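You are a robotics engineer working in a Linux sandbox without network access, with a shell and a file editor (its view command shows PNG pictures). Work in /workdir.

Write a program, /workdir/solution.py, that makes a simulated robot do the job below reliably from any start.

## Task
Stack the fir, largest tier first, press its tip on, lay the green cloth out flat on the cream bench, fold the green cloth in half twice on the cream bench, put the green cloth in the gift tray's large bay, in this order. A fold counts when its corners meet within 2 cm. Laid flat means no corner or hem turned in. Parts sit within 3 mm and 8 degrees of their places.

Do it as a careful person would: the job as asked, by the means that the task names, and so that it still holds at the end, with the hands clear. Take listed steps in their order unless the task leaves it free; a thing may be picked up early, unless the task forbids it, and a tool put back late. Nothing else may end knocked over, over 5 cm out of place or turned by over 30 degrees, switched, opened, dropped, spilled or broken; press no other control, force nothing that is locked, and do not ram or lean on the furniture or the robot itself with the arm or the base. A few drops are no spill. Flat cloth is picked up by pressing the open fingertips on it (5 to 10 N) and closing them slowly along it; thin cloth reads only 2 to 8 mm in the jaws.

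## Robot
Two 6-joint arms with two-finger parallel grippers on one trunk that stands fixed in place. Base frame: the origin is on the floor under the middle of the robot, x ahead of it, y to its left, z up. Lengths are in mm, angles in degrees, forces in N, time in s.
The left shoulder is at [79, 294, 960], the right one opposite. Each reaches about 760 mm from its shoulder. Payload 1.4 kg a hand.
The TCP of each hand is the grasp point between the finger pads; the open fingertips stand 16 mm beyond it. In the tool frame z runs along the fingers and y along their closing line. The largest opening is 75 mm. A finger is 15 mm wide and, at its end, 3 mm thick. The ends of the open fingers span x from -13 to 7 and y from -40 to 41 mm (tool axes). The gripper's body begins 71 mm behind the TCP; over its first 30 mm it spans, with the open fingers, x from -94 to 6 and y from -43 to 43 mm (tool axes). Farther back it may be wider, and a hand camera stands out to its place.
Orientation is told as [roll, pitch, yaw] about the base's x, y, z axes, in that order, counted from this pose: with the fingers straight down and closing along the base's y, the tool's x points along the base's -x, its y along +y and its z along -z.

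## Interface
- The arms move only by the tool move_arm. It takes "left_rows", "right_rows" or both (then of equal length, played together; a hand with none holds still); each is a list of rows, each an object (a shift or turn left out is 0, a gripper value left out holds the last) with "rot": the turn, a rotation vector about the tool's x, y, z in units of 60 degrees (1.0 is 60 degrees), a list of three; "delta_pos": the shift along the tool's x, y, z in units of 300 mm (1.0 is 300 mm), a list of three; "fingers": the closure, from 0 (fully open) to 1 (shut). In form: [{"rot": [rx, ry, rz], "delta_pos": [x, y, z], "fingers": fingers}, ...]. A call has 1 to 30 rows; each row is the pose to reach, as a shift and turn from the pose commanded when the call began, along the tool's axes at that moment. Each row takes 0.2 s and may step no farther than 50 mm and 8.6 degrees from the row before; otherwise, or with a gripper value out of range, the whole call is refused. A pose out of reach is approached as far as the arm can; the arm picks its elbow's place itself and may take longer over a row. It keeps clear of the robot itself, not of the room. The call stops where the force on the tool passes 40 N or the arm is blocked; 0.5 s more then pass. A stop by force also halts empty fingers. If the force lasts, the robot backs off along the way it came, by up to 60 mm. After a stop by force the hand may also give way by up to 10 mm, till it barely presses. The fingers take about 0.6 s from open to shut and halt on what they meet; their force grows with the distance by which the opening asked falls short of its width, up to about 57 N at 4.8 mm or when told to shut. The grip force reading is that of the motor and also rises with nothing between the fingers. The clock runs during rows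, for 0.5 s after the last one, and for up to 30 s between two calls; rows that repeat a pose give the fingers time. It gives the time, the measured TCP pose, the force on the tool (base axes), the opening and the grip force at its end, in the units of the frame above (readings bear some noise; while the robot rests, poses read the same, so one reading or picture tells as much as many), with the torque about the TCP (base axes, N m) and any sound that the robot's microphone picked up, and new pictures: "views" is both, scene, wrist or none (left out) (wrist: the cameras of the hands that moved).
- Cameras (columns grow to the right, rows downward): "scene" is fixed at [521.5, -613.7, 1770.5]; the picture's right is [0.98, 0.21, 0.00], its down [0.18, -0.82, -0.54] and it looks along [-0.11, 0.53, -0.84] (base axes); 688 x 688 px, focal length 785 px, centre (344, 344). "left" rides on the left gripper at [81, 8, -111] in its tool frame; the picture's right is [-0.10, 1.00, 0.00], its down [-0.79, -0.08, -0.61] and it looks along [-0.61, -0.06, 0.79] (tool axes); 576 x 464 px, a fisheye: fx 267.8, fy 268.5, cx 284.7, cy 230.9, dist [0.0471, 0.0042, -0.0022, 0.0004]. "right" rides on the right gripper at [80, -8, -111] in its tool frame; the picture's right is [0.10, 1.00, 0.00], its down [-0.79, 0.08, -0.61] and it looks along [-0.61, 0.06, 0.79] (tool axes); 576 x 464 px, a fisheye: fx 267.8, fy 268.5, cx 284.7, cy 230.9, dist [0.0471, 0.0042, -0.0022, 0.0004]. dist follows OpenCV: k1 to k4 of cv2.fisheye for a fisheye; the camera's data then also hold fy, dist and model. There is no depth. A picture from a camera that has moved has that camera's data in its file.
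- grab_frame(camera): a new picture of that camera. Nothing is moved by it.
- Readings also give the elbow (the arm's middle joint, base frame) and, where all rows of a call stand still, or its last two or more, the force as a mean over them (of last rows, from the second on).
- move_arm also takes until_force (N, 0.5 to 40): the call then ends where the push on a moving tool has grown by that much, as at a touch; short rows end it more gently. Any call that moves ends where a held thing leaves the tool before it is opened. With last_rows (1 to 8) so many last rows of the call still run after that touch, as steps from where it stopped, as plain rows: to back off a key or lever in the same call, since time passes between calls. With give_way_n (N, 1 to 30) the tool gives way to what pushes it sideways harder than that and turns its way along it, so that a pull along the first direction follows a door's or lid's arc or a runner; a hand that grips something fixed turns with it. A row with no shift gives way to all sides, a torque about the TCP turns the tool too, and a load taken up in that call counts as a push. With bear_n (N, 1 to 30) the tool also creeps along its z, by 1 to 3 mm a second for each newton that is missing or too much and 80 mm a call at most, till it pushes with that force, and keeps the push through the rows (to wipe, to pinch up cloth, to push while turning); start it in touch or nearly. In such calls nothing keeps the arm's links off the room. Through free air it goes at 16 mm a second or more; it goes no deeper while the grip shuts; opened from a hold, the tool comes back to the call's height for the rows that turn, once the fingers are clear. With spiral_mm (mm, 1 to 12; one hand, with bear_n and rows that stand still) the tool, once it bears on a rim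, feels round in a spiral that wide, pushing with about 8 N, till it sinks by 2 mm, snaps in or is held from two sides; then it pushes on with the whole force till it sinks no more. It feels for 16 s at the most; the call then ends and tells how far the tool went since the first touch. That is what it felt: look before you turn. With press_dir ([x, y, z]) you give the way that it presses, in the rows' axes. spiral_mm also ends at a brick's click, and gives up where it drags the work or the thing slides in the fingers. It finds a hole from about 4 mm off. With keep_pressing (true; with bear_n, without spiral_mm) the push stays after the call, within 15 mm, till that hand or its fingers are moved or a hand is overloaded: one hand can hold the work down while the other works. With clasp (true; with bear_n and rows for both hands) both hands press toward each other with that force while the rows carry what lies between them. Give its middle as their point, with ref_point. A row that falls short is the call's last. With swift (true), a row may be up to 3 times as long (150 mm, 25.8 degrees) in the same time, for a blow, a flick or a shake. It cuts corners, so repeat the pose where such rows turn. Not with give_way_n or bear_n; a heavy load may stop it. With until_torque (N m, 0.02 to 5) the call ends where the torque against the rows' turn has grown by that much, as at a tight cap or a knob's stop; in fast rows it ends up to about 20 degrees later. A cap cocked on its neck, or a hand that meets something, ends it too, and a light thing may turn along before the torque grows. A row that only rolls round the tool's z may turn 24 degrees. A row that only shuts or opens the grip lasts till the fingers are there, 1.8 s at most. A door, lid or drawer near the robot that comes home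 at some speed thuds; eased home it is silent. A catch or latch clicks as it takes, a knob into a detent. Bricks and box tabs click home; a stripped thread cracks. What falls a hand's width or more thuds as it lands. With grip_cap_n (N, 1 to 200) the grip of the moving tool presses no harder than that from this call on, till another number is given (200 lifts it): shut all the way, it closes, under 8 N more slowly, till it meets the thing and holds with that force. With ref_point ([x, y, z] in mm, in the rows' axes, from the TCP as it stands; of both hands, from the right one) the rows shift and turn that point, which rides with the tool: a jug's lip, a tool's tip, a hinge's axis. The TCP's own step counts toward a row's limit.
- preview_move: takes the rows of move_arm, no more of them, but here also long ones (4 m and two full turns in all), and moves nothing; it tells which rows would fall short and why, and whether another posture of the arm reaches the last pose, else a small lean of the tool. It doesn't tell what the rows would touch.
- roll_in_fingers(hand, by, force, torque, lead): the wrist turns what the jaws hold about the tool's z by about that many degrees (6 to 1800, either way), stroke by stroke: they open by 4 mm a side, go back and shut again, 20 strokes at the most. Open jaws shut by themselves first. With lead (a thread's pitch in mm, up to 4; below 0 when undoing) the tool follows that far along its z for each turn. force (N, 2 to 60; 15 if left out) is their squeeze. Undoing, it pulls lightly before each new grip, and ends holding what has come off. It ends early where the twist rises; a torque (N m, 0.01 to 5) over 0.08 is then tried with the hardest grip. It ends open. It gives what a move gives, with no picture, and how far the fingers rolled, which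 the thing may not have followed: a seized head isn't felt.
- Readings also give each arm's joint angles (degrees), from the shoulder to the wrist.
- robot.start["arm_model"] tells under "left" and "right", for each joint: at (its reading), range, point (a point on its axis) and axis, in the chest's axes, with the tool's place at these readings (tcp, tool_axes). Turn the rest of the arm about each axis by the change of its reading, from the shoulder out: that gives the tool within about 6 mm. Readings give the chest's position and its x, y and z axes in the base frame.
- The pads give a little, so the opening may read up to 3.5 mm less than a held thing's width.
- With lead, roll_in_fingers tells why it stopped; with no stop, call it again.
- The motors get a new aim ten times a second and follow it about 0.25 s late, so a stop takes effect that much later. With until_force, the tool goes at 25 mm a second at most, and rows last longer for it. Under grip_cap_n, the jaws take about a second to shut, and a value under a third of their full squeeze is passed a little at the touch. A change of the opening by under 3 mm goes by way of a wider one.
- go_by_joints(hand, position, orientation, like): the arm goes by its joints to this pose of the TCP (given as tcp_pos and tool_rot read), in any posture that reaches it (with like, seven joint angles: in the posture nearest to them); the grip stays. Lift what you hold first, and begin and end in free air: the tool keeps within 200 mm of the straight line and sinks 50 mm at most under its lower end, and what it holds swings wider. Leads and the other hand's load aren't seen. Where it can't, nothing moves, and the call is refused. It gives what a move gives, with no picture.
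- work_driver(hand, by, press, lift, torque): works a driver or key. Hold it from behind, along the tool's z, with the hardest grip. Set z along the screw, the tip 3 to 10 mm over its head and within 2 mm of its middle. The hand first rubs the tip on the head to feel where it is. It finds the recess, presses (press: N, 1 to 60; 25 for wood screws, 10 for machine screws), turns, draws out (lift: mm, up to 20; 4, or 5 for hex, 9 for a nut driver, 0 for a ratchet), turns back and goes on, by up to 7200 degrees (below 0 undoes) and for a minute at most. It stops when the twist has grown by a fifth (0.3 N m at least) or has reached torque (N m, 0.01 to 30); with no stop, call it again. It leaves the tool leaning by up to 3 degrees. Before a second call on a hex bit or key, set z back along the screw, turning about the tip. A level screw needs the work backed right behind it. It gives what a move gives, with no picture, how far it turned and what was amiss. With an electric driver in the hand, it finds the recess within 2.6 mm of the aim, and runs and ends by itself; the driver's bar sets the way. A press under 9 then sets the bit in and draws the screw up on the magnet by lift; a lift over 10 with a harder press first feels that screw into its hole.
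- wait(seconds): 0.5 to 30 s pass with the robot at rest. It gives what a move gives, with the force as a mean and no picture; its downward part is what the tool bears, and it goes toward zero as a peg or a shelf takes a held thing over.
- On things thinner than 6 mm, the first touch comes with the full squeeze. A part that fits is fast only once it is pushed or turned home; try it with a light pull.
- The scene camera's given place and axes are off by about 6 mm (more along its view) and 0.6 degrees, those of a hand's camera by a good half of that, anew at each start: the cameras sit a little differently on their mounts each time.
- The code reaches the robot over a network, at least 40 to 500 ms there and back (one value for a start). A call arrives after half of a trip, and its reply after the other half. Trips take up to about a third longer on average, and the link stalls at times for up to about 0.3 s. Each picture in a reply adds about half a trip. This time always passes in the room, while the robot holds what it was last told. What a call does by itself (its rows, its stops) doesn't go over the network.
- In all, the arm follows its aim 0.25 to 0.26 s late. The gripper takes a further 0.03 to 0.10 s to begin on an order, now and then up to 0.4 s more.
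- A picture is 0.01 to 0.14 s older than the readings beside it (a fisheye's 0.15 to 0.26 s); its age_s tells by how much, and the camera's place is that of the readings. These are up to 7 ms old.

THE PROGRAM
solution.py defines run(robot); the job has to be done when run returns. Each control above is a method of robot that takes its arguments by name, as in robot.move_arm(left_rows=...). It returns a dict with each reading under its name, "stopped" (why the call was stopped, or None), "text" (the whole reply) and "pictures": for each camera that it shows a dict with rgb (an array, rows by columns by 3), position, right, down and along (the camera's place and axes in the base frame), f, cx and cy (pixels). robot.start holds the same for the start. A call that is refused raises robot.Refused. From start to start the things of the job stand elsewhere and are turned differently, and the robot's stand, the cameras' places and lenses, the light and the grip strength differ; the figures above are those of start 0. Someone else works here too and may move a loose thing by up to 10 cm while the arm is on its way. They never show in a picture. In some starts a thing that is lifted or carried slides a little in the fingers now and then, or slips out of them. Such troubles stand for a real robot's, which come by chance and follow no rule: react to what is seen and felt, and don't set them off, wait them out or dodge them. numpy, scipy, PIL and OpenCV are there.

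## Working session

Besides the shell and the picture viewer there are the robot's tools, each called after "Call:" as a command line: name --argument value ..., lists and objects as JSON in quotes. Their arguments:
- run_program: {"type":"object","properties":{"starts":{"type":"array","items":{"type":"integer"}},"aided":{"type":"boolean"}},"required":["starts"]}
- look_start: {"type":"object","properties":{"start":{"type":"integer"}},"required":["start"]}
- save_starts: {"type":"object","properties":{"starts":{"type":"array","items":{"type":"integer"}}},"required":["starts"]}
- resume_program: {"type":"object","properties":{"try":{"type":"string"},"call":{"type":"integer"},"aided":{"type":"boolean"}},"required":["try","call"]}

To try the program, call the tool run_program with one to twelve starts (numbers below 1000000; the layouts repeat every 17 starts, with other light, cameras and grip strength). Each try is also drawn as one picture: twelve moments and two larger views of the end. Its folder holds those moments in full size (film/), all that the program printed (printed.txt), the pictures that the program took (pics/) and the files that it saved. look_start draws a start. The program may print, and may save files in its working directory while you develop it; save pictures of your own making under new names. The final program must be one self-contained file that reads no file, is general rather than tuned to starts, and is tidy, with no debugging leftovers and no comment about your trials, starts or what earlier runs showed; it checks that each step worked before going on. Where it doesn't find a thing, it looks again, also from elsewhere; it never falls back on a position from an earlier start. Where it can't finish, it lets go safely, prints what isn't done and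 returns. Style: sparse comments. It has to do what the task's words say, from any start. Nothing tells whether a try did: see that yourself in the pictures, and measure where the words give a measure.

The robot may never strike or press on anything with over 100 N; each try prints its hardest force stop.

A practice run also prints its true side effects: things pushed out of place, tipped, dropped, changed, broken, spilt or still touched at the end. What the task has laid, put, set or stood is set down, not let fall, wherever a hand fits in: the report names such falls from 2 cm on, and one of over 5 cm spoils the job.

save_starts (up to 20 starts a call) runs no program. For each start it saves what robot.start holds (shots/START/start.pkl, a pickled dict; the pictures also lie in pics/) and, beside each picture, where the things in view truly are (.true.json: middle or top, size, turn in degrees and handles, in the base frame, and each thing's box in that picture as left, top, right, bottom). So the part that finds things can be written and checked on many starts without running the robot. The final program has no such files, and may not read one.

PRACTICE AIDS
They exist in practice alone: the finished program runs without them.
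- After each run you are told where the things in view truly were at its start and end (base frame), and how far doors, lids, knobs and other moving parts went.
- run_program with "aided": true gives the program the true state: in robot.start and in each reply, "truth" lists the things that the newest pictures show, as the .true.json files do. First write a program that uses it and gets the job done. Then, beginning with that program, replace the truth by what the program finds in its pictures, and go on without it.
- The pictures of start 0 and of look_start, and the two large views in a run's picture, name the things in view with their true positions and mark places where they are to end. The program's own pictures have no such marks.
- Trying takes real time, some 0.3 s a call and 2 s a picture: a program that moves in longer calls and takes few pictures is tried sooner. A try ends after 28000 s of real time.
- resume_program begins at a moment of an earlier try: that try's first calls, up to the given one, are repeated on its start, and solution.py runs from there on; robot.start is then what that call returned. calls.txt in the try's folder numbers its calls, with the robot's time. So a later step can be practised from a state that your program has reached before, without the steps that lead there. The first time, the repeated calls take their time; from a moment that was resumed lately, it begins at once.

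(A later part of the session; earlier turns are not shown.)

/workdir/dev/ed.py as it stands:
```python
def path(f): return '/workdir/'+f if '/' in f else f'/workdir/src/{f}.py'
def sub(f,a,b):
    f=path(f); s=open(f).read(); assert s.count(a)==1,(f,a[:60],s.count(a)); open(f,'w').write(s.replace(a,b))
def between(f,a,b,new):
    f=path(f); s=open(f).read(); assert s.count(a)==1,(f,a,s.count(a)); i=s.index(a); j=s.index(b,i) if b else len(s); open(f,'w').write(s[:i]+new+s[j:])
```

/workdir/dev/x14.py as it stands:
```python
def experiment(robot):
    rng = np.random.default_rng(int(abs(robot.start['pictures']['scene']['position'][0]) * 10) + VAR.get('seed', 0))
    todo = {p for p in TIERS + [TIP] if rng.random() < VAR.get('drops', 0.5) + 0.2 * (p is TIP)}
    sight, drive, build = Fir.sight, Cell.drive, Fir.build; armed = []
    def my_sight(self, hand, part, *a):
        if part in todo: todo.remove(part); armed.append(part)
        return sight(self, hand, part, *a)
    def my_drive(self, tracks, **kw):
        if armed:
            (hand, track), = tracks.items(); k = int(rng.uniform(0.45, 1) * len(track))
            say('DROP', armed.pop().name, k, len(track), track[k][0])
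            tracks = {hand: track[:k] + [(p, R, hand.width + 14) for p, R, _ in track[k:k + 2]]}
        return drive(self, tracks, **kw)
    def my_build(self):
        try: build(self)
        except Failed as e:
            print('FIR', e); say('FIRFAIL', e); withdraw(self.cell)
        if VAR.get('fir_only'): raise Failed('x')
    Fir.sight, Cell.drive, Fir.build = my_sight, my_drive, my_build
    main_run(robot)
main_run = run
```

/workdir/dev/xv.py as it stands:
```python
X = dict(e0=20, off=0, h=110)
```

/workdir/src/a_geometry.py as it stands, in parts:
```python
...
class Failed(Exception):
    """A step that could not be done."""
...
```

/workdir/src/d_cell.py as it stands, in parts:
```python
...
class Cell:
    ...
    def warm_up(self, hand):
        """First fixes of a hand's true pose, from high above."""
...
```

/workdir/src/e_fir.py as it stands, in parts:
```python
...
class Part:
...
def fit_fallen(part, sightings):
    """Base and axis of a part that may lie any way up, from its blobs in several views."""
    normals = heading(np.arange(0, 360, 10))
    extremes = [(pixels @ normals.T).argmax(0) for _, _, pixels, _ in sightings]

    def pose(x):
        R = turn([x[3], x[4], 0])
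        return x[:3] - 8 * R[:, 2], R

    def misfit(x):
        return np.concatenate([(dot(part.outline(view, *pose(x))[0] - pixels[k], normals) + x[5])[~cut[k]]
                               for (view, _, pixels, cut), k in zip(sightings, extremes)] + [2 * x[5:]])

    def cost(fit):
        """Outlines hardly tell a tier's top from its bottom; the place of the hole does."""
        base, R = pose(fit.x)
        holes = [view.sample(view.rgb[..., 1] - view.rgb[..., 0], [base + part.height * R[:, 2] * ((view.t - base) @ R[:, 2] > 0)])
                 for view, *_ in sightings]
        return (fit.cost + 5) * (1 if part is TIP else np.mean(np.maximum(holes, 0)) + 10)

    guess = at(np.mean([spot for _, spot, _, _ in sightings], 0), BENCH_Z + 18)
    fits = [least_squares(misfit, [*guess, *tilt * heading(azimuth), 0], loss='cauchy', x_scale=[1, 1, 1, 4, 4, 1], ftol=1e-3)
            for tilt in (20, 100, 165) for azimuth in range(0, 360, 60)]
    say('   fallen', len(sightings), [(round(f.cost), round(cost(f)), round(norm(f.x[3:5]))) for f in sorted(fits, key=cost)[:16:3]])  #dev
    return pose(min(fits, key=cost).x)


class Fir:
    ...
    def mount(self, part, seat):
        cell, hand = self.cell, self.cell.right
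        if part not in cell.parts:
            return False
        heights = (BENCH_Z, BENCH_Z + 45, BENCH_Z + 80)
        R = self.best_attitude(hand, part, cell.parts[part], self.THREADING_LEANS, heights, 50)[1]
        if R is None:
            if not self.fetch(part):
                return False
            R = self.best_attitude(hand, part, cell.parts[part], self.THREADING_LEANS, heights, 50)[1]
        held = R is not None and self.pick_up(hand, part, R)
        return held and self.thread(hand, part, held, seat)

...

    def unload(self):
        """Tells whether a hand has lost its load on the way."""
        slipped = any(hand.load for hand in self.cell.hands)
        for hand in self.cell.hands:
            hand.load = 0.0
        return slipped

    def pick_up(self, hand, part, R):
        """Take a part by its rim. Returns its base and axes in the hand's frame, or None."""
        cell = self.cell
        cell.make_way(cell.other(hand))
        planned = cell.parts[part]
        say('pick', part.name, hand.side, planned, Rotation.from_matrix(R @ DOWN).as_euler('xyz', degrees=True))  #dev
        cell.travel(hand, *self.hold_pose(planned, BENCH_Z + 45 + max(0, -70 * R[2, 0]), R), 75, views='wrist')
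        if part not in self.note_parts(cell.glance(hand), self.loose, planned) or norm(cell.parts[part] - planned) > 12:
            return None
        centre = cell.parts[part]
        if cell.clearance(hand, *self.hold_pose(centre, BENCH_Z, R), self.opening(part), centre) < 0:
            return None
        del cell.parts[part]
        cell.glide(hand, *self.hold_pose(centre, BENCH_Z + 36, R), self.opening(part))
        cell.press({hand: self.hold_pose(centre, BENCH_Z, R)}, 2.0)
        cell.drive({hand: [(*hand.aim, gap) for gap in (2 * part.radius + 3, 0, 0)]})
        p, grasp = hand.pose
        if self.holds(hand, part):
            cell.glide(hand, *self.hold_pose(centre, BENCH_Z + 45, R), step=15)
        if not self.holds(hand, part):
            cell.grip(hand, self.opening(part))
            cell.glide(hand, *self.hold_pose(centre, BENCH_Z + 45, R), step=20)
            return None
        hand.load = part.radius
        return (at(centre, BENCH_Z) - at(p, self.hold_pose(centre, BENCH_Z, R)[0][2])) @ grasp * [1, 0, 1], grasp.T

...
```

```bash
cd /workdir; cat src/h_*.py
```

```text
# --------------------------------------------------------------- the cloth

NEAREST = 214.0  # the least x at which the fingers clear the robot's platform
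OVERHANG = 29.0
NIP_OFF_EDGE = 8.0
NIP_OFF_HEM = 50.0
FOLD_SLACK = 6.0  # a released end creeps on by this much as it straightens
CREASE_BITE = 18.0
CREASE_SLANT = 12.0  # with more, the hand's camera would brush the fir


class Cloth:
    """Flattens the cloth, folds it twice and lays it into the tray."""

    def __init__(self, cell):
        self.cell = cell
        self.size, self.height = CLOTH_SIZE, 1.0
        self.sheet = None

    def note(self, views, expected):
        """Take the cloth's shape from some views. Returns the points of its outline where it is hidden, or None."""
        outline = find_outline(views, self.cell.bench, BENCH_Z + self.height)
        if outline is None:
            return None
        beyond = at(outline + 5 * outward_normals(outline), BENCH_Z + self.height)
        hidden = np.all([view.sample(view.blind, beyond) for view in views], 0)
        self.sheet = Sheet(outline, ~hidden & self.cell.on_bench(outline, 3 + self.height), self.size, expected)
        seen(self, views[-1]); say('hidden', hidden.sum())  #dev
        return outline[hidden]

    def look(self, expected=None):
        """Find the cloth with the scene camera or, once it is thick, from straight above. The hands look at what stays hidden."""
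        cell = self.cell
        points = cell.bench_points() if expected is None else at(
            place(expected, grid(-self.size / 2 - 45, self.size / 2 + 60, 30).reshape(-1, 2)), BENCH_Z)
        views = [cell.peer(expected) if self.height > 5 else cell.overlook(points)]
        hidden = self.note(views, expected)
        for spot in place(cell.bench, [[-50, 250], [-50, 0], [0, -280]]):
            if hidden is not None and len(hidden) < 5 + 5 * self.height:
                return
            views.append(cell.peer(spot if hidden is None else hidden[cdist(hidden, hidden).sum(1).argmin()]))
            say('NOTE peer')  #dev
            hidden = self.note(views, expected)
        if hidden is None:
            raise Failed('the cloth was not found')

    def has_room(self, frame, size, margin):
        """Whether a flat sheet would lie on the bench, clear of the tray."""
        hems = place(frame, sides(box(size), 40, 0)[0])
        return (self.cell.on_bench(hems, margin).all()
                and (np.abs(local(self.cell.tray, hems)) - TRAY_SIZE / 2).max(1).min() > margin + 18)

    def places(self, ideal, middle, size):
        """A few frames near an ideal one from which a sheet, its middle so far along, has room."""
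        shifts = np.array([[x, y, yaw] for x in range(-40, 101, 10) for y in range(-120, 201, 20) for yaw in (-12, 0, 12)], float)
        found = []
        for frame in ideal + shifts[np.argsort(norm(shifts * [1, 0.5, 3]))]:
            if all(norm((frame - other) * [1, 0.6, 2.5]) > 28 for other in found) and self.has_room(ahead(frame, middle), size, 20):
                found.append(frame)
        return found[:10]

    def flatten(self):
        self.look()
        for attempt in range(7):
            depth, normal = self.sheet.flap()
            lack = self.size - self.sheet.measured
            if depth < 14 + 2 * max(attempt - 2, 0):
                if lack.max() < 12:
                    return
                # A whole hem is turned in. Of the two that it may be, the farther one was not draped last.
                normal = heading(wrap(self.sheet.frame[2] + 90 * lack.argmax(), 180))
            if attempt < 6:
                step('d')  #dev
                self.drape(normal)
        raise Failed('the cloth does not lie flat')

    def drape(self, normal):
        """Let one side hang over the near edge, held by two fingers, so that it falls open, and draw it up again."""
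        cell = self.cell
        edge = cell.bench[0] - BENCH_SIZE[0] / 2
        yaw = wrap(bearing(-normal))
        yaw -= np.clip(yaw, -12, 12)
        for attempt, offset in enumerate((0, 0, -30, 30, 0, -60)):
            frame, size, corners = self.sheet.facing(yaw)
            spots, yaw = self.sheet.spots(24, 5), frame[2]
            pins = spots[cdist(corners[1:3], spots).argmin(1)]
            hold = np.array([*pins.mean(0), yaw + wrap(bearing(pins[1] - pins[0]) - 90 - yaw)])
            front, side = local(frame, hold)
            spread = np.clip(size[1] + 2 - norm(corners[2] - corners[1]), 0, 16) * unit(pins - hold[:2]) / 2
            ways = None
            for y in (125, 150, 100, 175, 70) if abs(hold[2]) < 20 + 3 * attempt else ():
                frames = stages(hold, np.array([max(edge + 22, NEAREST), y + side, 0.0]),
                                np.array([max(edge + 20, 255) + size[0] / 2 + front, y + side, hold[2] - yaw]))
                ways = finger_ways(cell, carried(pins, frames) + np.linspace(0, spread, len(frames), axis=1))
                say('drape', hold, y, spread[0], bool(ways))  #dev
                if ways:
                    break
            if not ways:
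                yaw += self.shift(hold, np.array([edge - local(hold, self.sheet.outline)[:, 0].min() + 5, 125 + offset + side, 0.0]))
            elif self.tow(ways, frames, 10):
                return
        raise Failed('the hands cannot take hold of the cloth')

    def shift(self, frame, goal):
        """Slide the cloth under a finger or two, so that a frame on it comes nearer to a goal. Returns the turn made."""
        cell, sheet = self.cell, self.sheet
        mass, ring = sheet.spots(0, 30), sheet.outline - 28 * outward_normals(sheet.outline)
        spots = sheet.spots(22, 8)
        spots = spots[np.unique(cdist(np.vstack([sheet.corners, ring[::35]]), spots).argmin(1))]
        start = np.array([*mass.mean(0), frame[2]])
        end = np.array([*place(goal, local(frame, start)), goal[2]])
        most = np.clip(end[2] - start[2], -95, 95)
        for count, share, swing in ((2, most / (end[2] - start[2] + 1e-9) if abs(most) > 10 else 1, most), (2, 1, most / 2), (1, 1, 0)):
            frames = stages(start, start + [*share * (end - start)[:2], swing])
            tracks = [track for track in carried(spots, frames) if cell.on_bench(track, 15).all() and track[:, 0].min() > NEAREST]
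            moved = carried(mass, frames)
            options = sorted((option for option in itertools.combinations(tracks, count) if count == 1 or norm(option[0][0] - option[1][0]) > 130),
                             key=lambda option: strain(moved, option))
            for option in options[:40]:
                ways = finger_ways(cell, option)
                if ways:
                    say('shift', frames[0], frames[-1], [local(sheet.frame, t[0]) for t in option], 'strain', round(strain(moved, option)), round(strain(moved, options[0])))  #dev
                    return swing * self.tow(ways, frames, 7)
        raise Failed('the cloth is out of reach')

    def tow(self, ways, frames, force):
        """Move the cloth through some frames under the shut fingers, and look at it. Tells whether it was there."""
        expected = self.sheet.frame
        there = self.approach({hand: (*way[0], 0) for hand, way in ways.items()})
        if there:
            reached = frames[self.slide(ways, force)]
            self.leave(ways)
            expected = np.array([*place(reached, local(frames[0], expected)), expected[2] + reached[2] - frames[0][2]])
        self.look(expected)
        return there

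    def slide(self, ways, force):
        """Bear on the cloth along some ways. Returns the index of the pose that was reached."""
        aims = self.cell.press({hand: way[0] for hand, way in ways.items()}, force)
        offsets = {hand: aims[hand][0] - way[0][0] for hand, way in ways.items()}
        for k in range(0, min(map(len, ways.values())) - 1, 3):
            legs = {hand: way[k:k + 4] for hand, way in ways.items()}
            if not self.proceed({hand: [hand.pushing(p + offsets[hand], R, force, unit(p - q)) for (q, _), (p, R) in zip(leg, leg[1:])]
                                 for hand, leg in legs.items()}, step=15, rest=2):
                return k + 1
            lags = {hand: leg[-1][0] - hand.pose[0] for hand, leg in legs.items()}
            say('   lags', list(lags.values()))  #dev
            for hand, lag in lags.items():
                # Too much push does no harm, too little loses the cloth. A finger that has lost it drags on the bench.
                lack = 0.35 * (force - hand.force[2]) + 0.3 * (lag[2] + offsets[hand][2])
                level = offsets[hand] + 0.5 * (lag - np.mean(list(lags.values()), 0) * (len(lags) - 1))
                offsets[hand] = at(np.clip(level, -12, 12), offsets[hand][2] - np.clip(lack, -0.3 if hand.force[2] < force + 10 else -1.5, 2.5))
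                if norm(lag) > 24:
                    offsets[hand] = HOVER * UP
        return -1

    def fold_hanging(self):
        """Lift the cloth by the line of the crease, so that the halves hang together, and lay it on its side."""
        for force in (9, 10, 11, 12, 13):
            frame, (length, width), corners = self.sheet.facing(0)
            folded, ends = np.array([length / 2, width]), corners.reshape(2, 2, 2).mean(1)
            start = np.array([*ends.mean(0), bearing(ends[1] - ends[0]) - 90])
            goals = self.places(np.array([360, frame[1], 0]), length / 4 - 10, folded)
            plan = plan_hoist(self.cell, along(*ends[::-1], 999, 22), start, goals, length / 2 - 15)
            if not plan:
                self.shift(frame, self.places(np.array([420, 0, 0]), 0, [length, width])[0])
            elif not self.pinch(plan[0], force):
                self.look(self.sheet.frame)
                if self.sheet.flap()[0] > 25:
                    self.flatten()
            else:
                crease = self.carry(*plan[1])
                self.size, self.height = folded, 3.0
                self.look(ahead([*crease, 0], length / 4 - 10))
                self.check_fold()
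                return
        raise Failed('the hands cannot take hold of the cloth')

    def check_fold(self):
        """Layers that are askew or fall short show as an outline of the wrong size or with a corner missing."""
        say('NOTE', 'chk%+d%+d,%d' % (*(self.sheet.measured - self.size), self.sheet.flap()[0]))  #dev
        if np.abs(self.sheet.measured - self.size).max() > 28 or self.sheet.flap()[0] > 40:
            raise Failed('the corners of the fold do not meet')
        self.size = self.sheet.size = self.sheet.measured

    def off_edge(self, point):
        """How far a point is beyond the bench's left edge."""
        return local(self.cell.bench, point)[1] - BENCH_SIZE[1] / 2

    def edge_grip(self, spot, yaw):
        """Position, slope and slant for the left hand where a line from a spot crosses the left edge, or None."""
        cell = self.cell
        p = at(spot + (self.off_edge(spot) - NIP_OFF_EDGE) * heading(yaw), BENCH_Z + 1)
        for slope, slant in itertools.product((20, 26, 32), (45, 52, 38)):
            R = bite(-90, slope, slant)
            balls = hand_balls(p, R, 60)
            if (all(slack('left', *cell.left.as_read(q, R)) > 3 and cell.clearance(cell.left, q, R, 60, alone=True) > 3
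                    for q in (p, p + 30 * UP, at(p - 55 * R[:, 2], p[2])))
                    and block_gap(balls[norm(balls[:, :3] - p) > 45], (cell.bench, BENCH_SIZE, 0, BENCH_Z)) > 2):
                return p, slope, slant
        return None

    def push(self, finger, goal):
        """Slide and turn the cloth under one finger, from one frame to another."""
        frames = stages(finger, (finger + 3 * goal) / 4, goal)
        ways = finger_ways(self.cell, [frames[:, :2]], frames[:, 2] - finger[2])
        say('push', finger, goal, bool(ways))  #dev
        if not ways:
            raise Failed('the cloth is out of reach')
        return self.tow(ways, frames, 5)

    def clamp(self, hand, tip, R, least):
        """Bring the upper finger down on the lower one, which stays at a point. Tells whether flat layers are held."""
        self.proceed({hand: [jaw_pose(tip, R, gap) for gap in np.linspace(hand.gap, 0, int(hand.gap / 5) + 1)[1:]]}, rest=3)
        say('PINCH', [hand.width]); wrist(self.cell, hand, 'in')  #dev
        return least < hand.width < 6

    def nip(self, p, R):
        """Scoop up what hangs over the edge with the left hand's lower finger, and clamp it."""
        cell, hand = self.cell, self.cell.left

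        def way(*places):
            return [jaw_pose(p - at(out * unit(R[:2, 2]), -rise), R, 60) for out, rise in places]

        cell.travel(hand, *way((45, 40))[0], views='wrist')
        view = cell.glance(hand)
        stash(cell, 'edge', view)  #dev
        if not self.sheet.shows_in(view):
            return False
        cell.follow({hand: way((62, 0), (55, -33), (3, -33))}, step=14, rest=1)
        cell.follow({hand: way((4, -20), (10, -9), (10, 1), (0, 1))}, step=7, rest=1)
        wrist(cell, hand, 'in')  #dev
        if self.clamp(hand, p + 2 * UP, R, 1.5):
            return True
        cell.follow({hand: way((0, 1), (3, -33), (55, -33), (55, 50))}, step=7)
        return False

    def take_end(self):
        """Slide the strip's left end out over the bench's edge and take both its layers."""
        for _ in range(8):
            frame, (length, _), corners = self.sheet.facing(-90)
            spot = corners[2] + length * unit(corners[3] - corners[2]) - NIP_OFF_HEM * perp(heading(frame[2]))
            grip, short = self.edge_grip(spot, frame[2]), OVERHANG - self.off_edge(spot)
            say('edge', spot, frame, length, round(short), grip)  #dev
            if abs(frame[2] + 90) > 10 or not grip:
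                self.shift(frame, np.array([440, min(frame[1], 150), -90]))
            elif abs(short) > 6:
                finger = ahead(frame, max(OVERHANG, OVERHANG - short) + 22 - length / 2)
                self.push(finger, finger + [0, short + 3 * np.sign(short), 0])
            elif self.nip(grip[0], bite(-90, *grip[1:])):
                return *grip, local(frame, grip[0]) - local(frame, spot) - [0, NIP_OFF_HEM]
            else:
                self.look(self.sheet.frame)
        raise Failed('the cloth cannot be taken at the edge')

    def fold_over(self):
        """Take the strip's left end and lay it on its right end."""
        hand = self.cell.left
        p, slope, slant, (inward, aside) = self.take_end()
        frame, size, corners = self.sheet.facing(-90)
        yaw = frame[2]
        q = at(place([*corners[2], yaw], [-inward - FOLD_SLACK, aside - 2]), p[2])
        forward, span = unit(q - p), norm(q - p)
        say('grip', inward, aside, q)  #dev
        knots = [(p + 0.13 * span * forward + 0.15 * span * UP, slope + 20), ((p + q) / 2 + 0.42 * span * UP, 90)]
        knots += [(q + a * forward + b * UP, angle) for a, b, angle in ((-27, 75, 130), (-5, 45, 140), (0, 14, 145))]
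        way = [(spot, bite(yaw, angle, slant - 90 - yaw)) for spot, angle in knots]
        self.proceed({hand: way}, step=10, rest=2)
        q, R = way[-1]
        wrist(self.cell, hand, 'down')  #dev
        self.let_go(hand, [(q + a * forward + b * UP, R) for a, b in ((0, 4), (20, 6), (42, 10), (50, 70))], 16)
        self.size, self.height = size * [0.5, 1] - [5, 0], 9.0
        self.look(ahead([*corners[1:3].mean(0), yaw], -self.size[0] / 2))
        self.check_fold()

    def let_go(self, hand, way, gap):
        """Open the jaws a little and draw them out from under the cloth."""
        self.proceed({hand: [(*pose, gap) for pose in tilted_way(hand, way)]}, step=10)

    def swing_round(self, frame, goals):
        """Draw the packet round to one of some goals under a finger, set where the bench's friction does not twist it."""
        mass, spots = self.sheet.spots(0, 15), self.sheet.spots(26, 8)
        crushing = np.maximum(45 - self.size[0] / 2 - local(frame, spots)[:, 0], 0)
        options = []
        for goal in goals:
            frames = arc(frame, goal)
            drag = unit(carried(mass, frames[:2])[:, 1] - mass)
            torque = np.abs(dot(mass - spots[:, None], perp(drag)).mean(1))
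            cost = torque + crushing - 0.2 * (spots - mass.mean(0)) @ unit(drag.mean(0)) + 0.1 * norm(goal - goals.mean(0))
            options.append((cost.min(), spots[cost.argmin()], frames))
        for cost, spot, frames in sorted(options, key=lambda option: option[0]):
            ways = finger_ways(self.cell, [carried(spot, frames)], frames[:, 2] - frame[2])
            if ways:
                say('swing', frame, frames[-1], local(frame, spot), round(cost), [h.side for h in ways])  #dev
                return (frames[-1, 2] - frame[2]) * self.tow(ways, frames, 5)
        raise Failed('the cloth is out of reach')

    @staticmethod
    def crease_way(nose, slope):
        return [jaw_pose(at(ahead(nose, s), BENCH_Z + 3), bite(nose[2], slope, CREASE_SLANT, 90), 45) for s in (-16, CREASE_BITE)]

    def take_crease(self, nose, slope):
        """Slide the right hand's lower finger under the bulge of the second crease, and clamp it."""
        cell, hand = self.cell, self.cell.right
        first, last = self.crease_way(nose, slope)
        if not self.approach({hand: first}):
            return False
        offset = (cell.press({hand: first[:2]}, 2)[hand][0] - first[0]) * UP
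        self.proceed({hand: [(p + offset, R) for p, R, _ in (first, first, last)]}, step=3, rest=2)
        if self.clamp(hand, at(ahead(nose, CREASE_BITE), BENCH_Z + 5) + offset, last[1], 1.8 if slope < 40 else 1.1):
            return True
        cell.follow({hand: [last, first, (first[0] + HOVER * UP, first[1])]}, step=7)
        return False

    def haul(self, nose, slope, bay):
        """Draw the packet low over the rim, so that it never hangs, and let go of it on the bay's floor."""
        hand = self.cell.right
        start, aside = local(bay, hand.pose[0])
        rim, end = BAY_SIZE / 2, CREASE_BITE - self.size[0] / 2 - 5
        way = []
        for s in np.linspace(start, end, 21)[1:]:
            share = np.interp(s, [rim, start], [0, 1])
            z = np.interp(s, [end, end + 40, rim - 50, rim + 30, start - 30, start], [19, 39, 52, 52, 22, 5])
            way.append((at(place(bay, [s, share ** 2 * (aside + 12) - 12]), BENCH_Z + z),
                        bite(bay[2] + share * (nose[2] - bay[2]), np.interp(s, [end, end + 60, start - 80, start], [66, 60, 60, slope]), CREASE_SLANT, 90)))
        way = tilted_way(hand, way)
        self.proceed({hand: way}, step=12, rest=2)
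        self.let_go(hand, [(at(ahead(bay, end - back), BENCH_Z + z), way[-1][1]) for back, z in ((0, 22), (13, 39), (25, 63), (30, 100))], 24)

    def pack(self):
        """Turn the packet's second crease toward the tray, take it there and draw it into the large bay."""
        cell = self.cell
        bay, yaw, slope = np.array([*place(cell.tray, BAY_CENTRE), cell.tray[2] + 90]), -90.0, 32.0
        yaw, slope = VAR.get('pack', (yaw, slope))  #dev
        for _ in range(10):
            say('NOTE', 'bay%d' % np.abs(local(bay, self.sheet.outline)).max())  #dev
            if np.abs(local(bay, self.sheet.outline)).max() < BAY_SIZE / 2 + 7:
                return self.check_fold()
            frame, _, corners = self.sheet.facing(yaw)
            nose, yaw = np.array([*corners[[0, 3]].mean(0), frame[2]]), frame[2]
            distance, aside = local(bay, nose)
            say('nose', nose, distance, aside)  #dev
            if distance < 30:
                self.push(ahead(nose, 45), ahead(bay, 40 - self.size[0] / 2))
            elif not (abs(yaw - bay[2]) < 20 and distance > 190 and abs(aside) < 70
                      and all(cell.right.reaches(*pose[:2]) and cell.clearance(cell.right, *pose, alone=True) > 8 for pose in self.crease_way(nose, slope))):
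                halfway = abs(yaw - bay[2]) > 110
                spots = place(bay, grid([350, -50], [451, 31], 20).reshape(-1, 2) + [60 * halfway, 0])
                yaw += self.swing_round(frame, at(spots, bay[2] + halfway * (yaw - bay[2]) / 2))
            elif self.take_crease(nose, slope):
                self.haul(nose, slope, bay)
                self.look(bay)
            else:
                # Steeper jaws reach farther over the bulge.
                slope = min(slope + 12, 66)
                self.look(self.sheet.frame)
        raise Failed('the cloth is not in the bay')

    def approach(self, poses):
        """Bring the hands over some poses (position, rotation, gap). Tells whether they see the cloth where it was."""
        cell = self.cell
        cell.make_way(cell.other(next(iter(poses))))
        for hand, (p, R, gap) in poses.items():
            cell.warm_up(hand)
            if not cell.travel(hand, p + HOVER * UP, R, gap, views='wrist'):
                return False
            view = cell.glance(hand)
            stash(cell, 'hover', view, outline=self.sheet.outline, gripper=np.packbits(view.gripper))  #dev
            if not self.sheet.shows_in(view):
                return False
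        return True

    def leave(self, hands):
        self.cell.follow({hand: tilted_way(hand, [(at(hand.pose[0], BENCH_Z + z), hand.pose[1]) for z in (5, 20, 35, 50)])[1:]
                          for hand in hands}, step=16)

    def pinch(self, poses, force):
        """Gather a ridge of cloth in each hand."""
        if not self.approach({hand: (*pose, PINCH_GAP) for hand, pose in poses.items()}):
            return False
        aims = self.cell.press(poses, force)
        # Unless both fingertips bear alike, one drags the cloth along and the ridge forms off the middle.
        for _ in range(5):
            torques = {hand: hand.torque @ R[:, 0] for hand, (_, R) in aims.items()}
            say('   torques', np.array(list(torques.values())) * 100)  #dev
            if max(map(abs, torques.values())) < 0.08:
                break
            aims = {hand: (p, R @ turn([2.5 * torques[hand], 0, 0])) for hand, (p, R) in aims.items()}
            self.cell.follow({hand: [hand.pushing(*pose, force)] for hand, pose in aims.items()}, rest=2)
        self.proceed({hand: [(*hand.pushing(*pose, force), gap) for gap in np.linspace(PINCH_GAP, 0, 9)[1:]]
                      for hand, pose in aims.items()}, rest=1)
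        say('PINCH', [hand.width for hand in poses]); wrist(self.cell, self.cell.left, 'pinched'); snap(self, 'pinched')  #dev
        if all(hand.width > HELD_WIDTH for hand in poses):
            return True
        self.proceed({hand: [(p + 5 * UP, R), (p + 5 * UP, R, 25)] for hand, (p, R) in poses.items()}, rest=1)
        self.leave(poses)
        return False

    def proceed(self, ways, **options):
        """Follow some ways, going on after a stop or two. Tells whether the hands got to their ends."""
        for _ in range(3):
            if self.cell.follow(ways, **options):
                return True
            done = np.argmin(np.sum([[norm(p - hand.pose[0]) + sum(abs(g - hand.width) for g in gap) for p, _, *gap in way]
                                     for hand, way in ways.items()], 0))
            ways = {hand: way[min(done + 1, len(way) - 1):] for hand, way in ways.items()}
        return False

    def carry(self, up, down, away):
        """Hoist the pinched cloth, lay it down and let go. Returns where its crease lies."""
        self.proceed(up, step=24, rest=2)
        snap(self, 'up')  #dev
        self.proceed(down, step=16, rest=1)
        snap(self, 'down')  #dev
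        ends = {hand: way[-1] for hand, way in down.items()}
        self.proceed({hand: [(p + (2 + 8 * abs(R[2, 1])) * UP, R, 16)] for hand, (p, R) in ends.items()}, rest=2)
        self.proceed(away, step=10)
        return np.mean([p[:2] for p, _ in ends.values()], 0)
```

```bash
cd /workdir/dev; python3 - <<'E'
from ed import *
sub('e_fir',"base + part.height * R[:, 2] * ((view.t - base) @ R[:, 2] > 0))","[base + part.height * R[:, 2] * ((view.t - base) @ R[:, 2] > 0)])")
E
time python3 t16.py 35 g
```

```text
23 52 middle t z778 t0 views 5/5 err [-0.4 -0.2  2.4] t2 grips 212 13.0 w45
23 66 middle t z748 t0 views 5/5 err [0.3 0.7 3.6] t3
23 116 smallest z763 t53 views 3/5 err [-1.9  0.3  3.8] t62 grips 15 3.2 w32
28 17 largest  z778 t0 views 5/5 err [0.4 1.1 1. ] t2 grips 154 13.0 w58
42 35 large ti z748 t180 views 5/5 err [-0.3  1.   0.1] t177
43 18 largest  z748 t0 views 5/5 err [0.3 1.  3.2] t3
43 132 tip z764 t48 views 3/5 err [-0.7  0.5  2.3] t48 grips 42 3.7 w26
45 34 large ti z748 t0 views 5/5 err [0.1 1.  2.8] t2
45 97 middle t z766 t104 views 4/5 err [0.4 0.8 3. ] t103 grips 68 -5.4 w17
48 60 large ti z778 t0 views 5/5 err [0.8 1.7 1.5] t4 grips 266 13.0 w51
48 74 large ti z748 t0 views 5/5 err [0.5 0.4 2.5] t1
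48 107 middle t z758 t30 views 0/2
48 154 middle t z767 t90 views 5/5 err [0.  0.5 2.9] t88 grips 79 1.4 w45
48 168 middle t z748 t0 views 5/5 err [-0.   1.4  2.4] t2
48 199 small ti z748 t0 views 5/5 err [0.1 1.1 3. ] t0
48 266 tip z755 t0 views 5/5 err [-0.3  0.6  1.2] t3
49 18 largest  z748 t180 views 5/5 err [0.2 1.2 0.8] t180
49 172 middle t z748 t0 views 5/5 err [-0.7  3.2  3. ] t5
49 233 small ti z778 t0 views 4/5 err [-0.5  1.4  2. ] t2 grips 217 13.0 w38
50 16 largest  z748 t0 views 5/5 err [-1.1  1.1  4.3] t4
50 62 large ti z748 t180 views 5/5 err [0.8 0.3 0.9] t179
50 204 middle t z767 t97 views 3/4 err [-1.6  3.   7.8] t92 grips 75 4.5 w45
51 39 large ti z776 t14 views 5/5 err [0.1 0.7 1.2] t12 grips 63 6.7 w51
52 33 large ti z778 t0 views 5/5 err [-1.2 -0.2  2.2] t2 grips 193 13.0 w51
52 47 large ti z748 t0 views 5/5 err [-0.   1.2  2.5] t4
real	0m33.242s
user	0m31.964s
sys	0m1.108s
```

```bash
cd /workdir/dev; python3 - <<'E'
from ed import *
sub('e_fir',"""        if R is None:
            raise Failed(f'the {part.name} is out of reach')
        cell.warm_up(hand)
        spot, there""","""        if R is None:
            return False
        cell.warm_up(hand)
        spot, there""")
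between('e_fir',"    def unload(self):","    def pick_up(","")
sub('e_fir',"return pose(min(fits, key=cost).x)","# Its shaded underside makes a part seem to lie higher than it does.\n    return pose(min(fits, key=cost).x - [0, 0, 2, 0, 0, 0])")
E
grep -n "unload" ../src/*.py; echo "VAR.update(fir_only=1, drops=0.4)" > xv.py; cd ..; dev/build.sh dev/xlib.py dev/xv.py dev/x14.py
```

```text
2265 solution.py
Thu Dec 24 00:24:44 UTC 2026
```

Call:
run_program --starts '[23,42,43,45,49,50,51,52]' --aided true

```text
start 23: the program ran to its end; ended at 216 s after 106 calls; force stops 0; side effects: none; picture: runs/036_start23/film.png
truly, at the start (base frame, mm): largest fir tier middle [322.0, -98.0, 748.0], turned 154.0 degrees; large fir tier middle [421.0, -122.0, 748.0], turned -50.0 degrees; middle fir tier middle [262.0, -177.0, 748.0], turned -172.0 degrees; small fir tier middle [394.0, -227.0, 748.0], turned 60.0 degrees; smallest fir tier middle [479.0, -220.0, 748.0], turned 55.0 degrees; fir tip middle [537.0, -111.0, 755.0], turned -38.0 degrees; green cloth middle [386.0, 126.0, 742.0], its own corners [[197.0, 222.0, 741.0], [466.0, 116.0, 742.0], [591.0, 53.0, 741.0], [427.0, 164.0, 741.0]], 65% lying open; cream bench top [457.0, -95.0, 740.0], turned -90.0 degrees; gift tray's large bay top [432.0, -390.0, 745.0], turned -90.0 degrees; fir tree foot middle [267.0, -340.0, 809.0], turned -90.0 degrees; gift tray middle [382.0, -390.0, 755.0], turned -90.0 degrees
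truly, at the end (base frame, mm): largest fir tier middle [267.0, -360.0, 787.0], turned 94.0 degrees; large fir tier middle [268.0, -360.0, 804.0], turned -120.0 degrees; middle fir tier middle [268.0, -359.0, 821.0], turned 131.0 degrees; small fir tier middle [268.0, -359.0, 838.0], turned 24.0 degrees; smallest fir tier middle [306.0, -323.0, 756.0], turned 46.0 degrees; fir tip middle [537.0, -111.0, 755.0], turned -38.0 degrees; green cloth middle [386.0, 126.0, 742.0], its own corners [[197.0, 222.0, 741.0], [466.0, 116.0, 742.0], [591.0, 53.0, 741.0], [427.0, 164.0, 741.0]], 65% lying open; cream bench top [457.0, -95.0, 740.0], turned -90.0 degrees; gift tray's large bay top [419.0, -444.0, 745.0], turned -102.0 degrees; fir tree foot middle [267.0, -359.0, 809.0], turned -102.0 degrees; gift tray middle [370.0, -434.0, 755.0], turned -102.0 degrees
FIR the fallen smallest tier is out of reach
Stopped, since x. Not done: stack the fir and press its tip on, lay the cloth flat, fold it once, fold it again, put it in the large bay.

start 42: the program ran to its end; ended at 249 s after 118 calls; force stops 0; side effects: none; picture: runs/036_start42/film.png
truly, at the start (base frame, mm): largest fir tier middle [301.0, -116.0, 748.0], turned -109.0 degrees; large fir tier middle [508.0, -49.0, 748.0], turned 95.0 degrees; middle fir tier middle [414.0, -72.0, 748.0], turned 128.0 degrees; small fir tier middle [339.0, 7.0, 748.0], turned 163.0 degrees; smallest fir tier middle [234.0, -13.0, 748.0], turned -100.0 degrees; fir tip middle [421.0, -3.0, 755.0], turned -134.0 degrees; green cloth middle [438.0, 216.0, 742.0], its own corners [[271.0, 347.0, 741.0], [514.0, 191.0, 742.0], [626.0, 105.0, 741.0], [486.0, 245.0, 741.0]], 65% lying open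; cream bench top [457.0, 5.0, 740.0], turned -90.0 degrees; gift tray's large bay top [432.0, -290.0, 745.0], turned -90.0 degrees; fir tree foot middle [267.0, -240.0, 809.0], turned -90.0 degrees; gift tray middle [382.0, -290.0, 755.0], turned -90.0 degrees
truly, at the end (base frame, mm): largest fir tier middle [268.0, -242.0, 787.0], turned -121.0 degrees; large fir tier middle [268.0, -242.0, 804.0], turned -117.0 degrees; middle fir tier middle [268.0, -242.0, 821.0], turned 112.0 degrees; small fir tier middle [268.0, -242.0, 838.0], turned 112.0 degrees; smallest fir tier middle [268.0, -242.0, 855.0], turned -53.0 degrees; fir tip middle [268.0, -241.0, 880.0], turned 164.0 degrees; green cloth middle [438.0, 216.0, 742.0], its own corners [[271.0, 347.0, 741.0], [514.0, 191.0, 742.0], [626.0, 105.0, 741.0], [486.0, 245.0, 741.0]], 65% lying open; cream bench top [457.0, 5.0, 740.0], turned -90.0 degrees; gift tray's large bay top [432.0, -290.0, 745.0], turned -90.0 degrees; fir tree foot middle [268.0, -241.0, 809.0], turned -90.0 degrees; gift tray middle [382.0, -290.0, 755.0], turned -90.0 degrees
Stopped, since x. Not done: stack the fir and press its tip on, lay the cloth flat, fold it once, fold it again, put it in the large bay.

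start 43: the program ran to its end; ended at 601 s after 222 calls; force stops 3, the hardest at 45 N; side effects: none; picture: runs/036_start43/film.png
truly, at the start (base frame, mm): largest fir tier middle [274.0, -114.0, 748.0], turned -19.0 degrees; large fir tier middle [567.0, -85.0, 748.0], turned 95.0 degrees; middle fir tier middle [229.0, 69.0, 748.0], turned -93.0 degrees; small fir tier middle [452.0, -54.0, 748.0], turned 97.0 degrees; smallest fir tier middle [372.0, -100.0, 748.0], turned 77.0 degrees; fir tip middle [452.0, 3.0, 755.0], turned 105.0 degrees; green cloth middle [462.0, 218.0, 742.0], its own corners [[297.0, 351.0, 741.0], [538.0, 192.0, 742.0], [648.0, 104.0, 741.0], [511.0, 246.0, 741.0]], 65% lying open; cream bench top [507.0, 5.0, 740.0], turned -90.0 degrees; gift tray's large bay top [482.0, -290.0, 745.0], turned -90.0 degrees; fir tree foot middle [317.0, -240.0, 809.0], turned -90.0 degrees; gift tray middle [432.0, -290.0, 755.0], turned -90.0 degrees
truly, at the end (base frame, mm): largest fir tier middle [312.0, -277.0, 787.0], turned -152.0 degrees; large fir tier middle [312.0, -277.0, 804.0], turned 28.0 degrees; middle fir tier middle [312.0, -277.0, 821.0], turned -35.0 degrees; small fir tier middle [312.0, -279.0, 838.0], turned -158.0 degrees; smallest fir tier middle [312.0, -279.0, 855.0], turned 53.0 degrees; fir tip middle [351.0, -220.0, 754.0], turned -20.0 degrees; green cloth middle [462.0, 218.0, 742.0], its own corners [[297.0, 351.0, 741.0], [538.0, 192.0, 742.0], [648.0, 104.0, 741.0], [511.0, 246.0, 741.0]], 65% lying open; cream bench top [507.0, 5.0, 740.0], turned -90.0 degrees; gift tray's large bay top [482.0, -290.0, 745.0], turned -90.0 degrees; fir tree foot middle [312.0, -278.0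, 809.0], turned -96.0 degrees; gift tray middle [432.0, -291.0, 755.0], turned -90.0 degrees
FIR the fallen tip is out of reach
Stopped, since x. Not done: stack the fir and press its tip on, lay the cloth flat, fold it once, fold it again, put it in the large bay.

start 45: the program ran to its end; ended at 574 s after 243 calls; force stops 0; side effects: none; picture: runs/036_start45/film.png
truly, at the start (base frame, mm): largest fir tier middle [266.0, -36.0, 748.0], turned 132.0 degrees; large fir tier middle [360.0, -103.0, 748.0], turned -87.0 degrees; middle fir tier middle [615.0, -72.0, 748.0], turned 130.0 degrees; small fir tier middle [507.0, -109.0, 748.0], turned -55.0 degrees; smallest fir tier middle [513.0, -31.0, 748.0], turned 56.0 degrees; fir tip middle [370.0, -17.0, 755.0], turned 168.0 degrees; green cloth middle [514.0, 241.0, 742.0], its own corners [[328.0, 344.0, 741.0], [593.0, 229.0, 742.0], [717.0, 161.0, 741.0], [556.0, 278.0, 741.0]], 65% lying open; cream bench top [507.0, 5.0, 740.0], turned -90.0 degrees; gift tray's large bay top [482.0, -290.0, 745.0], turned -90.0 degrees; fir tree foot middle [317.0, -240.0, 809.0], turned -90.0 degrees; gift tray middle [432.0, -290.0, 755.0], turned -90.0 degrees
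truly, at the end (base frame, mm): largest fir tier middle [320.0, -240.0, 787.0], turned 91.0 degrees; large fir tier middle [319.0, -240.0, 804.0], turned -107.0 degrees; middle fir tier middle [320.0, -241.0, 821.0], turned 62.0 degrees; small fir tier middle [319.0, -240.0, 838.0], turned 8.0 degrees; smallest fir tier middle [319.0, -240.0, 855.0], turned -22.0 degrees; fir tip middle [319.0, -240.0, 879.0], turned 121.0 degrees; green cloth middle [514.0, 241.0, 742.0], its own corners [[328.0, 344.0, 741.0], [593.0, 229.0, 742.0], [717.0, 161.0, 741.0], [556.0, 278.0, 741.0]], 65% lying open; cream bench top [507.0, 5.0, 740.0], turned -90.0 degrees; gift tray's large bay top [483.0, -291.0, 745.0], turned -90.0 degrees; fir tree foot middle [319.0, -240.0, 809.0], turned -90.0 degrees; gift tray middle [433.0, -290.0, 755.0], turned -90.0 degrees
Stopped, since x. Not done: stack the fir and press its tip on, lay the cloth flat, fold it once, fold it again, put it in the large bay.

start 49: the program ran to its end; ended at 818 s after 306 calls; force stops 0; side effects: none; picture: runs/036_start49/film.png
truly, at the start (base frame, mm): largest fir tier middle [401.0, -59.0, 748.0], turned -110.0 degrees; large fir tier middle [649.0, 43.0, 748.0], turned -144.0 degrees; middle fir tier middle [311.0, -34.0, 748.0], turned 90.0 degrees; small fir tier middle [550.0, 18.0, 748.0], turned -8.0 degrees; smallest fir tier middle [448.0, 33.0, 748.0], turned 122.0 degrees; fir tip middle [616.0, -72.0, 755.0], turned -136.0 degrees; green cloth middle [543.0, 252.0, 742.0], its own corners [[352.0, 344.0, 741.0], [623.0, 245.0, 742.0], [750.0, 185.0, 741.0], [583.0, 292.0, 741.0]], 65% lying open; cream bench top [557.0, 55.0, 740.0], turned -90.0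 degrees; gift tray's large bay top [532.0, -240.0, 745.0], turned -90.0 degrees; fir tree foot middle [367.0, -190.0, 809.0], turned -90.0 degrees; gift tray middle [482.0, -240.0, 755.0], turned -90.0 degrees
truly, at the end (base frame, mm): largest fir tier middle [369.0, -189.0, 787.0], turned -101.0 degrees; large fir tier middle [369.0, -189.0, 804.0], turned 156.0 degrees; middle fir tier middle [369.0, -189.0, 821.0], turned 84.0 degrees; small fir tier middle [369.0, -190.0, 838.0], turned 158.0 degrees; smallest fir tier middle [369.0, -190.0, 855.0], turned 61.0 degrees; fir tip middle [369.0, -189.0, 879.0], turned -45.0 degrees; green cloth middle [543.0, 252.0, 742.0], its own corners [[352.0, 344.0, 741.0], [623.0, 245.0, 742.0], [750.0, 185.0, 741.0], [583.0, 292.0, 741.0]], 65% lying open; cream bench top [557.0, 55.0, 740.0], turned -90.0 degrees; gift tray's large bay top [532.0, -240.0, 745.0], turned -90.0 degrees; fir tree foot middle [369.0, -189.0, 809.0], turned -90.0 degrees; gift tray middle [482.0, -240.0, 755.0], turned -90.0 degrees
Stopped, since x. Not done: stack the fir and press its tip on, lay the cloth flat, fold it once, fold it again, put it in the large bay.

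start 50: the program ran to its end; ended at 601 s after 229 calls; force stops 0; side effects: none; picture: runs/036_start50/film.png
truly, at the start (base frame, mm): largest fir tier middle [330.0, -145.0, 748.0], turned 59.0 degrees; large fir tier middle [505.0, -100.0, 748.0], turned -123.0 degrees; middle fir tier middle [244.0, -79.0, 748.0], turned -62.0 degrees; small fir tier middle [335.0, -59.0, 748.0], turned 7.0 degrees; smallest fir tier middle [427.0, -69.0, 748.0], turned -146.0 degrees; fir tip middle [202.0, -183.0, 755.0], turned -64.0 degrees; green cloth middle [446.0, 168.0, 742.0], its own corners [[269.0, 287.0, 741.0], [523.0, 149.0, 742.0], [640.0, 70.0, 741.0], [491.0, 201.0, 741.0]], 64% lying open; cream bench top [457.0, -45.0, 740.0], turned -90.0 degrees; gift tray's large bay top [432.0, -340.0, 745.0], turned -90.0 degrees; fir tree foot middle [267.0, -290.0, 809.0], turned -90.0 degrees; gift tray middle [382.0, -340.0, 755.0], turned -90.0 degrees
truly, at the end (base frame, mm): largest fir tier middle [268.0, -288.0, 787.0], turned 28.0 degrees; large fir tier middle [268.0, -288.0, 804.0], turned 118.0 degrees; middle fir tier middle [268.0, -288.0, 821.0], turned -87.0 degrees; small fir tier middle [268.0, -288.0, 838.0], turned -44.0 degrees; smallest fir tier middle [268.0, -288.0, 855.0], turned 156.0 degrees; fir tip middle [268.0, -288.0, 880.0], turned -38.0 degrees; green cloth middle [446.0, 168.0, 742.0], its own corners [[269.0, 287.0, 741.0], [523.0, 149.0, 742.0], [640.0, 70.0, 741.0], [491.0, 201.0, 741.0]], 64% lying open; cream bench top [457.0, -45.0, 740.0], turned -90.0 degrees; gift tray's large bay top [431.0, -338.0, 745.0], turned -91.0 degrees; fir tree foot middle [268.0, -288.0, 809.0], turned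 -91.0 degrees; gift tray middle [381.0, -337.0, 755.0], turned -91.0 degrees
Stopped, since x. Not done: stack the fir and press its tip on, lay the cloth flat, fold it once, fold it again, put it in the large bay.

start 51: the program ran to its end; ended at 631 s after 248 calls; force stops 0; side effects: none; picture: runs/036_start51/film.png
truly, at the start (base frame, mm): largest fir tier middle [271.0, 13.0, 748.0], turned 148.0 degrees; large fir tier middle [526.0, -23.0, 748.0], turned -95.0 degrees; middle fir tier middle [359.0, 57.0, 748.0], turned -61.0 degrees; small fir tier middle [607.0, -57.0, 748.0], turned -74.0 degrees; smallest fir tier middle [395.0, -84.0, 748.0], turned -167.0 degrees; fir tip middle [454.0, -74.0, 755.0], turned 111.0 degrees; green cloth middle [484.0, 314.0, 742.0], its own corners [[339.0, 469.0, 741.0], [555.0, 278.0, 742.0], [652.0, 175.0, 741.0], [537.0, 334.0, 741.0]], 65% lying open; cream bench top [507.0, 55.0, 740.0], turned -90.0 degrees; gift tray's large bay top [482.0, -240.0, 745.0], turned -90.0 degrees; fir tree foot middle [317.0, -190.0, 809.0], turned -90.0 degrees; gift tray middle [432.0, -240.0, 755.0], turned -90.0 degrees
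truly, at the end (base frame, mm): largest fir tier middle [317.0, -191.0, 787.0], turned 115.0 degrees; large fir tier middle [316.0, -191.0, 804.0], turned -162.0 degrees; middle fir tier middle [316.0, -191.0, 821.0], turned -120.0 degrees; small fir tier middle [316.0, -191.0, 838.0], turned 71.0 degrees; smallest fir tier middle [317.0, -191.0, 855.0], turned 143.0 degrees; fir tip middle [316.0, -190.0, 880.0], turned -79.0 degrees; green cloth middle [484.0, 314.0, 742.0], its own corners [[339.0, 469.0, 741.0], [555.0, 278.0, 742.0], [652.0, 175.0, 741.0], [537.0, 334.0, 741.0]], 65% lying open; cream bench top [507.0, 55.0, 740.0], turned -90.0 degrees; gift tray's large bay top [482.0, -239.0, 745.0], turned -90.0 degrees; fir tree foot middle [316.0, -191.0, 809.0], turned -89.0 degrees; gift tray middle [432.0, -239.0, 755.0], turned -90.0 degrees
Stopped, since x. Not done: stack the fir and press its tip on, lay the cloth flat, fold it once, fold it again, put it in the large bay.

start 52: the program ran to its end; ended at 301 s after 156 calls; force stops 0; side effects: none; picture: runs/036_start52/film.png
truly, at the start (base frame, mm): largest fir tier middle [375.0, -70.0, 748.0], turned -91.0 degrees; large fir tier middle [572.0, -104.0, 748.0], turned 12.0 degrees; middle fir tier middle [238.0, -157.0, 748.0], turned -81.0 degrees; small fir tier middle [218.0, -70.0, 748.0], turned -119.0 degrees; smallest fir tier middle [432.0, -144.0, 748.0], turned -145.0 degrees; fir tip middle [357.0, -156.0, 755.0], turned 7.0 degrees; green cloth middle [472.0, 143.0, 742.0], its own corners [[288.0, 251.0, 741.0], [550.0, 129.0, 742.0], [672.0, 55.0, 741.0], [516.0, 178.0, 741.0]], 65% lying open; cream bench top [457.0, -45.0, 740.0], turned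 -90.0 degrees; gift tray's large bay top [432.0, -340.0, 745.0], turned -90.0 degrees; fir tree foot middle [267.0, -290.0, 809.0], turned -90.0 degrees; gift tray middle [382.0, -340.0, 755.0], turned -90.0 degrees
truly, at the end (base frame, mm): largest fir tier middle [267.0, -293.0, 787.0], turned -138.0 degrees; large fir tier middle [267.0, -293.0, 804.0], turned -69.0 degrees; middle fir tier middle [266.0, -293.0, 821.0], turned -88.0 degrees; small fir tier middle [266.0, -293.0, 838.0], turned -105.0 degrees; smallest fir tier middle [266.0, -293.0, 855.0], turned 173.0 degrees; fir tip middle [266.0, -292.0, 880.0], turned -19.0 degrees; green cloth middle [472.0, 143.0, 742.0], its own corners [[288.0, 251.0, 741.0], [550.0, 129.0, 742.0], [672.0, 55.0, 741.0], [516.0, 178.0, 741.0]], 65% lying open; cream bench top [457.0, -45.0, 740.0], turned -90.0 degrees; gift tray's large bay top [432.0, -340.0, 745.0], turned -90.0 degrees; fir tree foot middle [266.0, -292.0, 809.0], turned -90.0 degrees; gift tray middle [382.0, -340.0, 755.0], turned -90.0 degrees
Stopped, since x. Not done: stack the fir and press its tip on, lay the cloth flat, fold it once, fold it again, put it in the large bay.
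```

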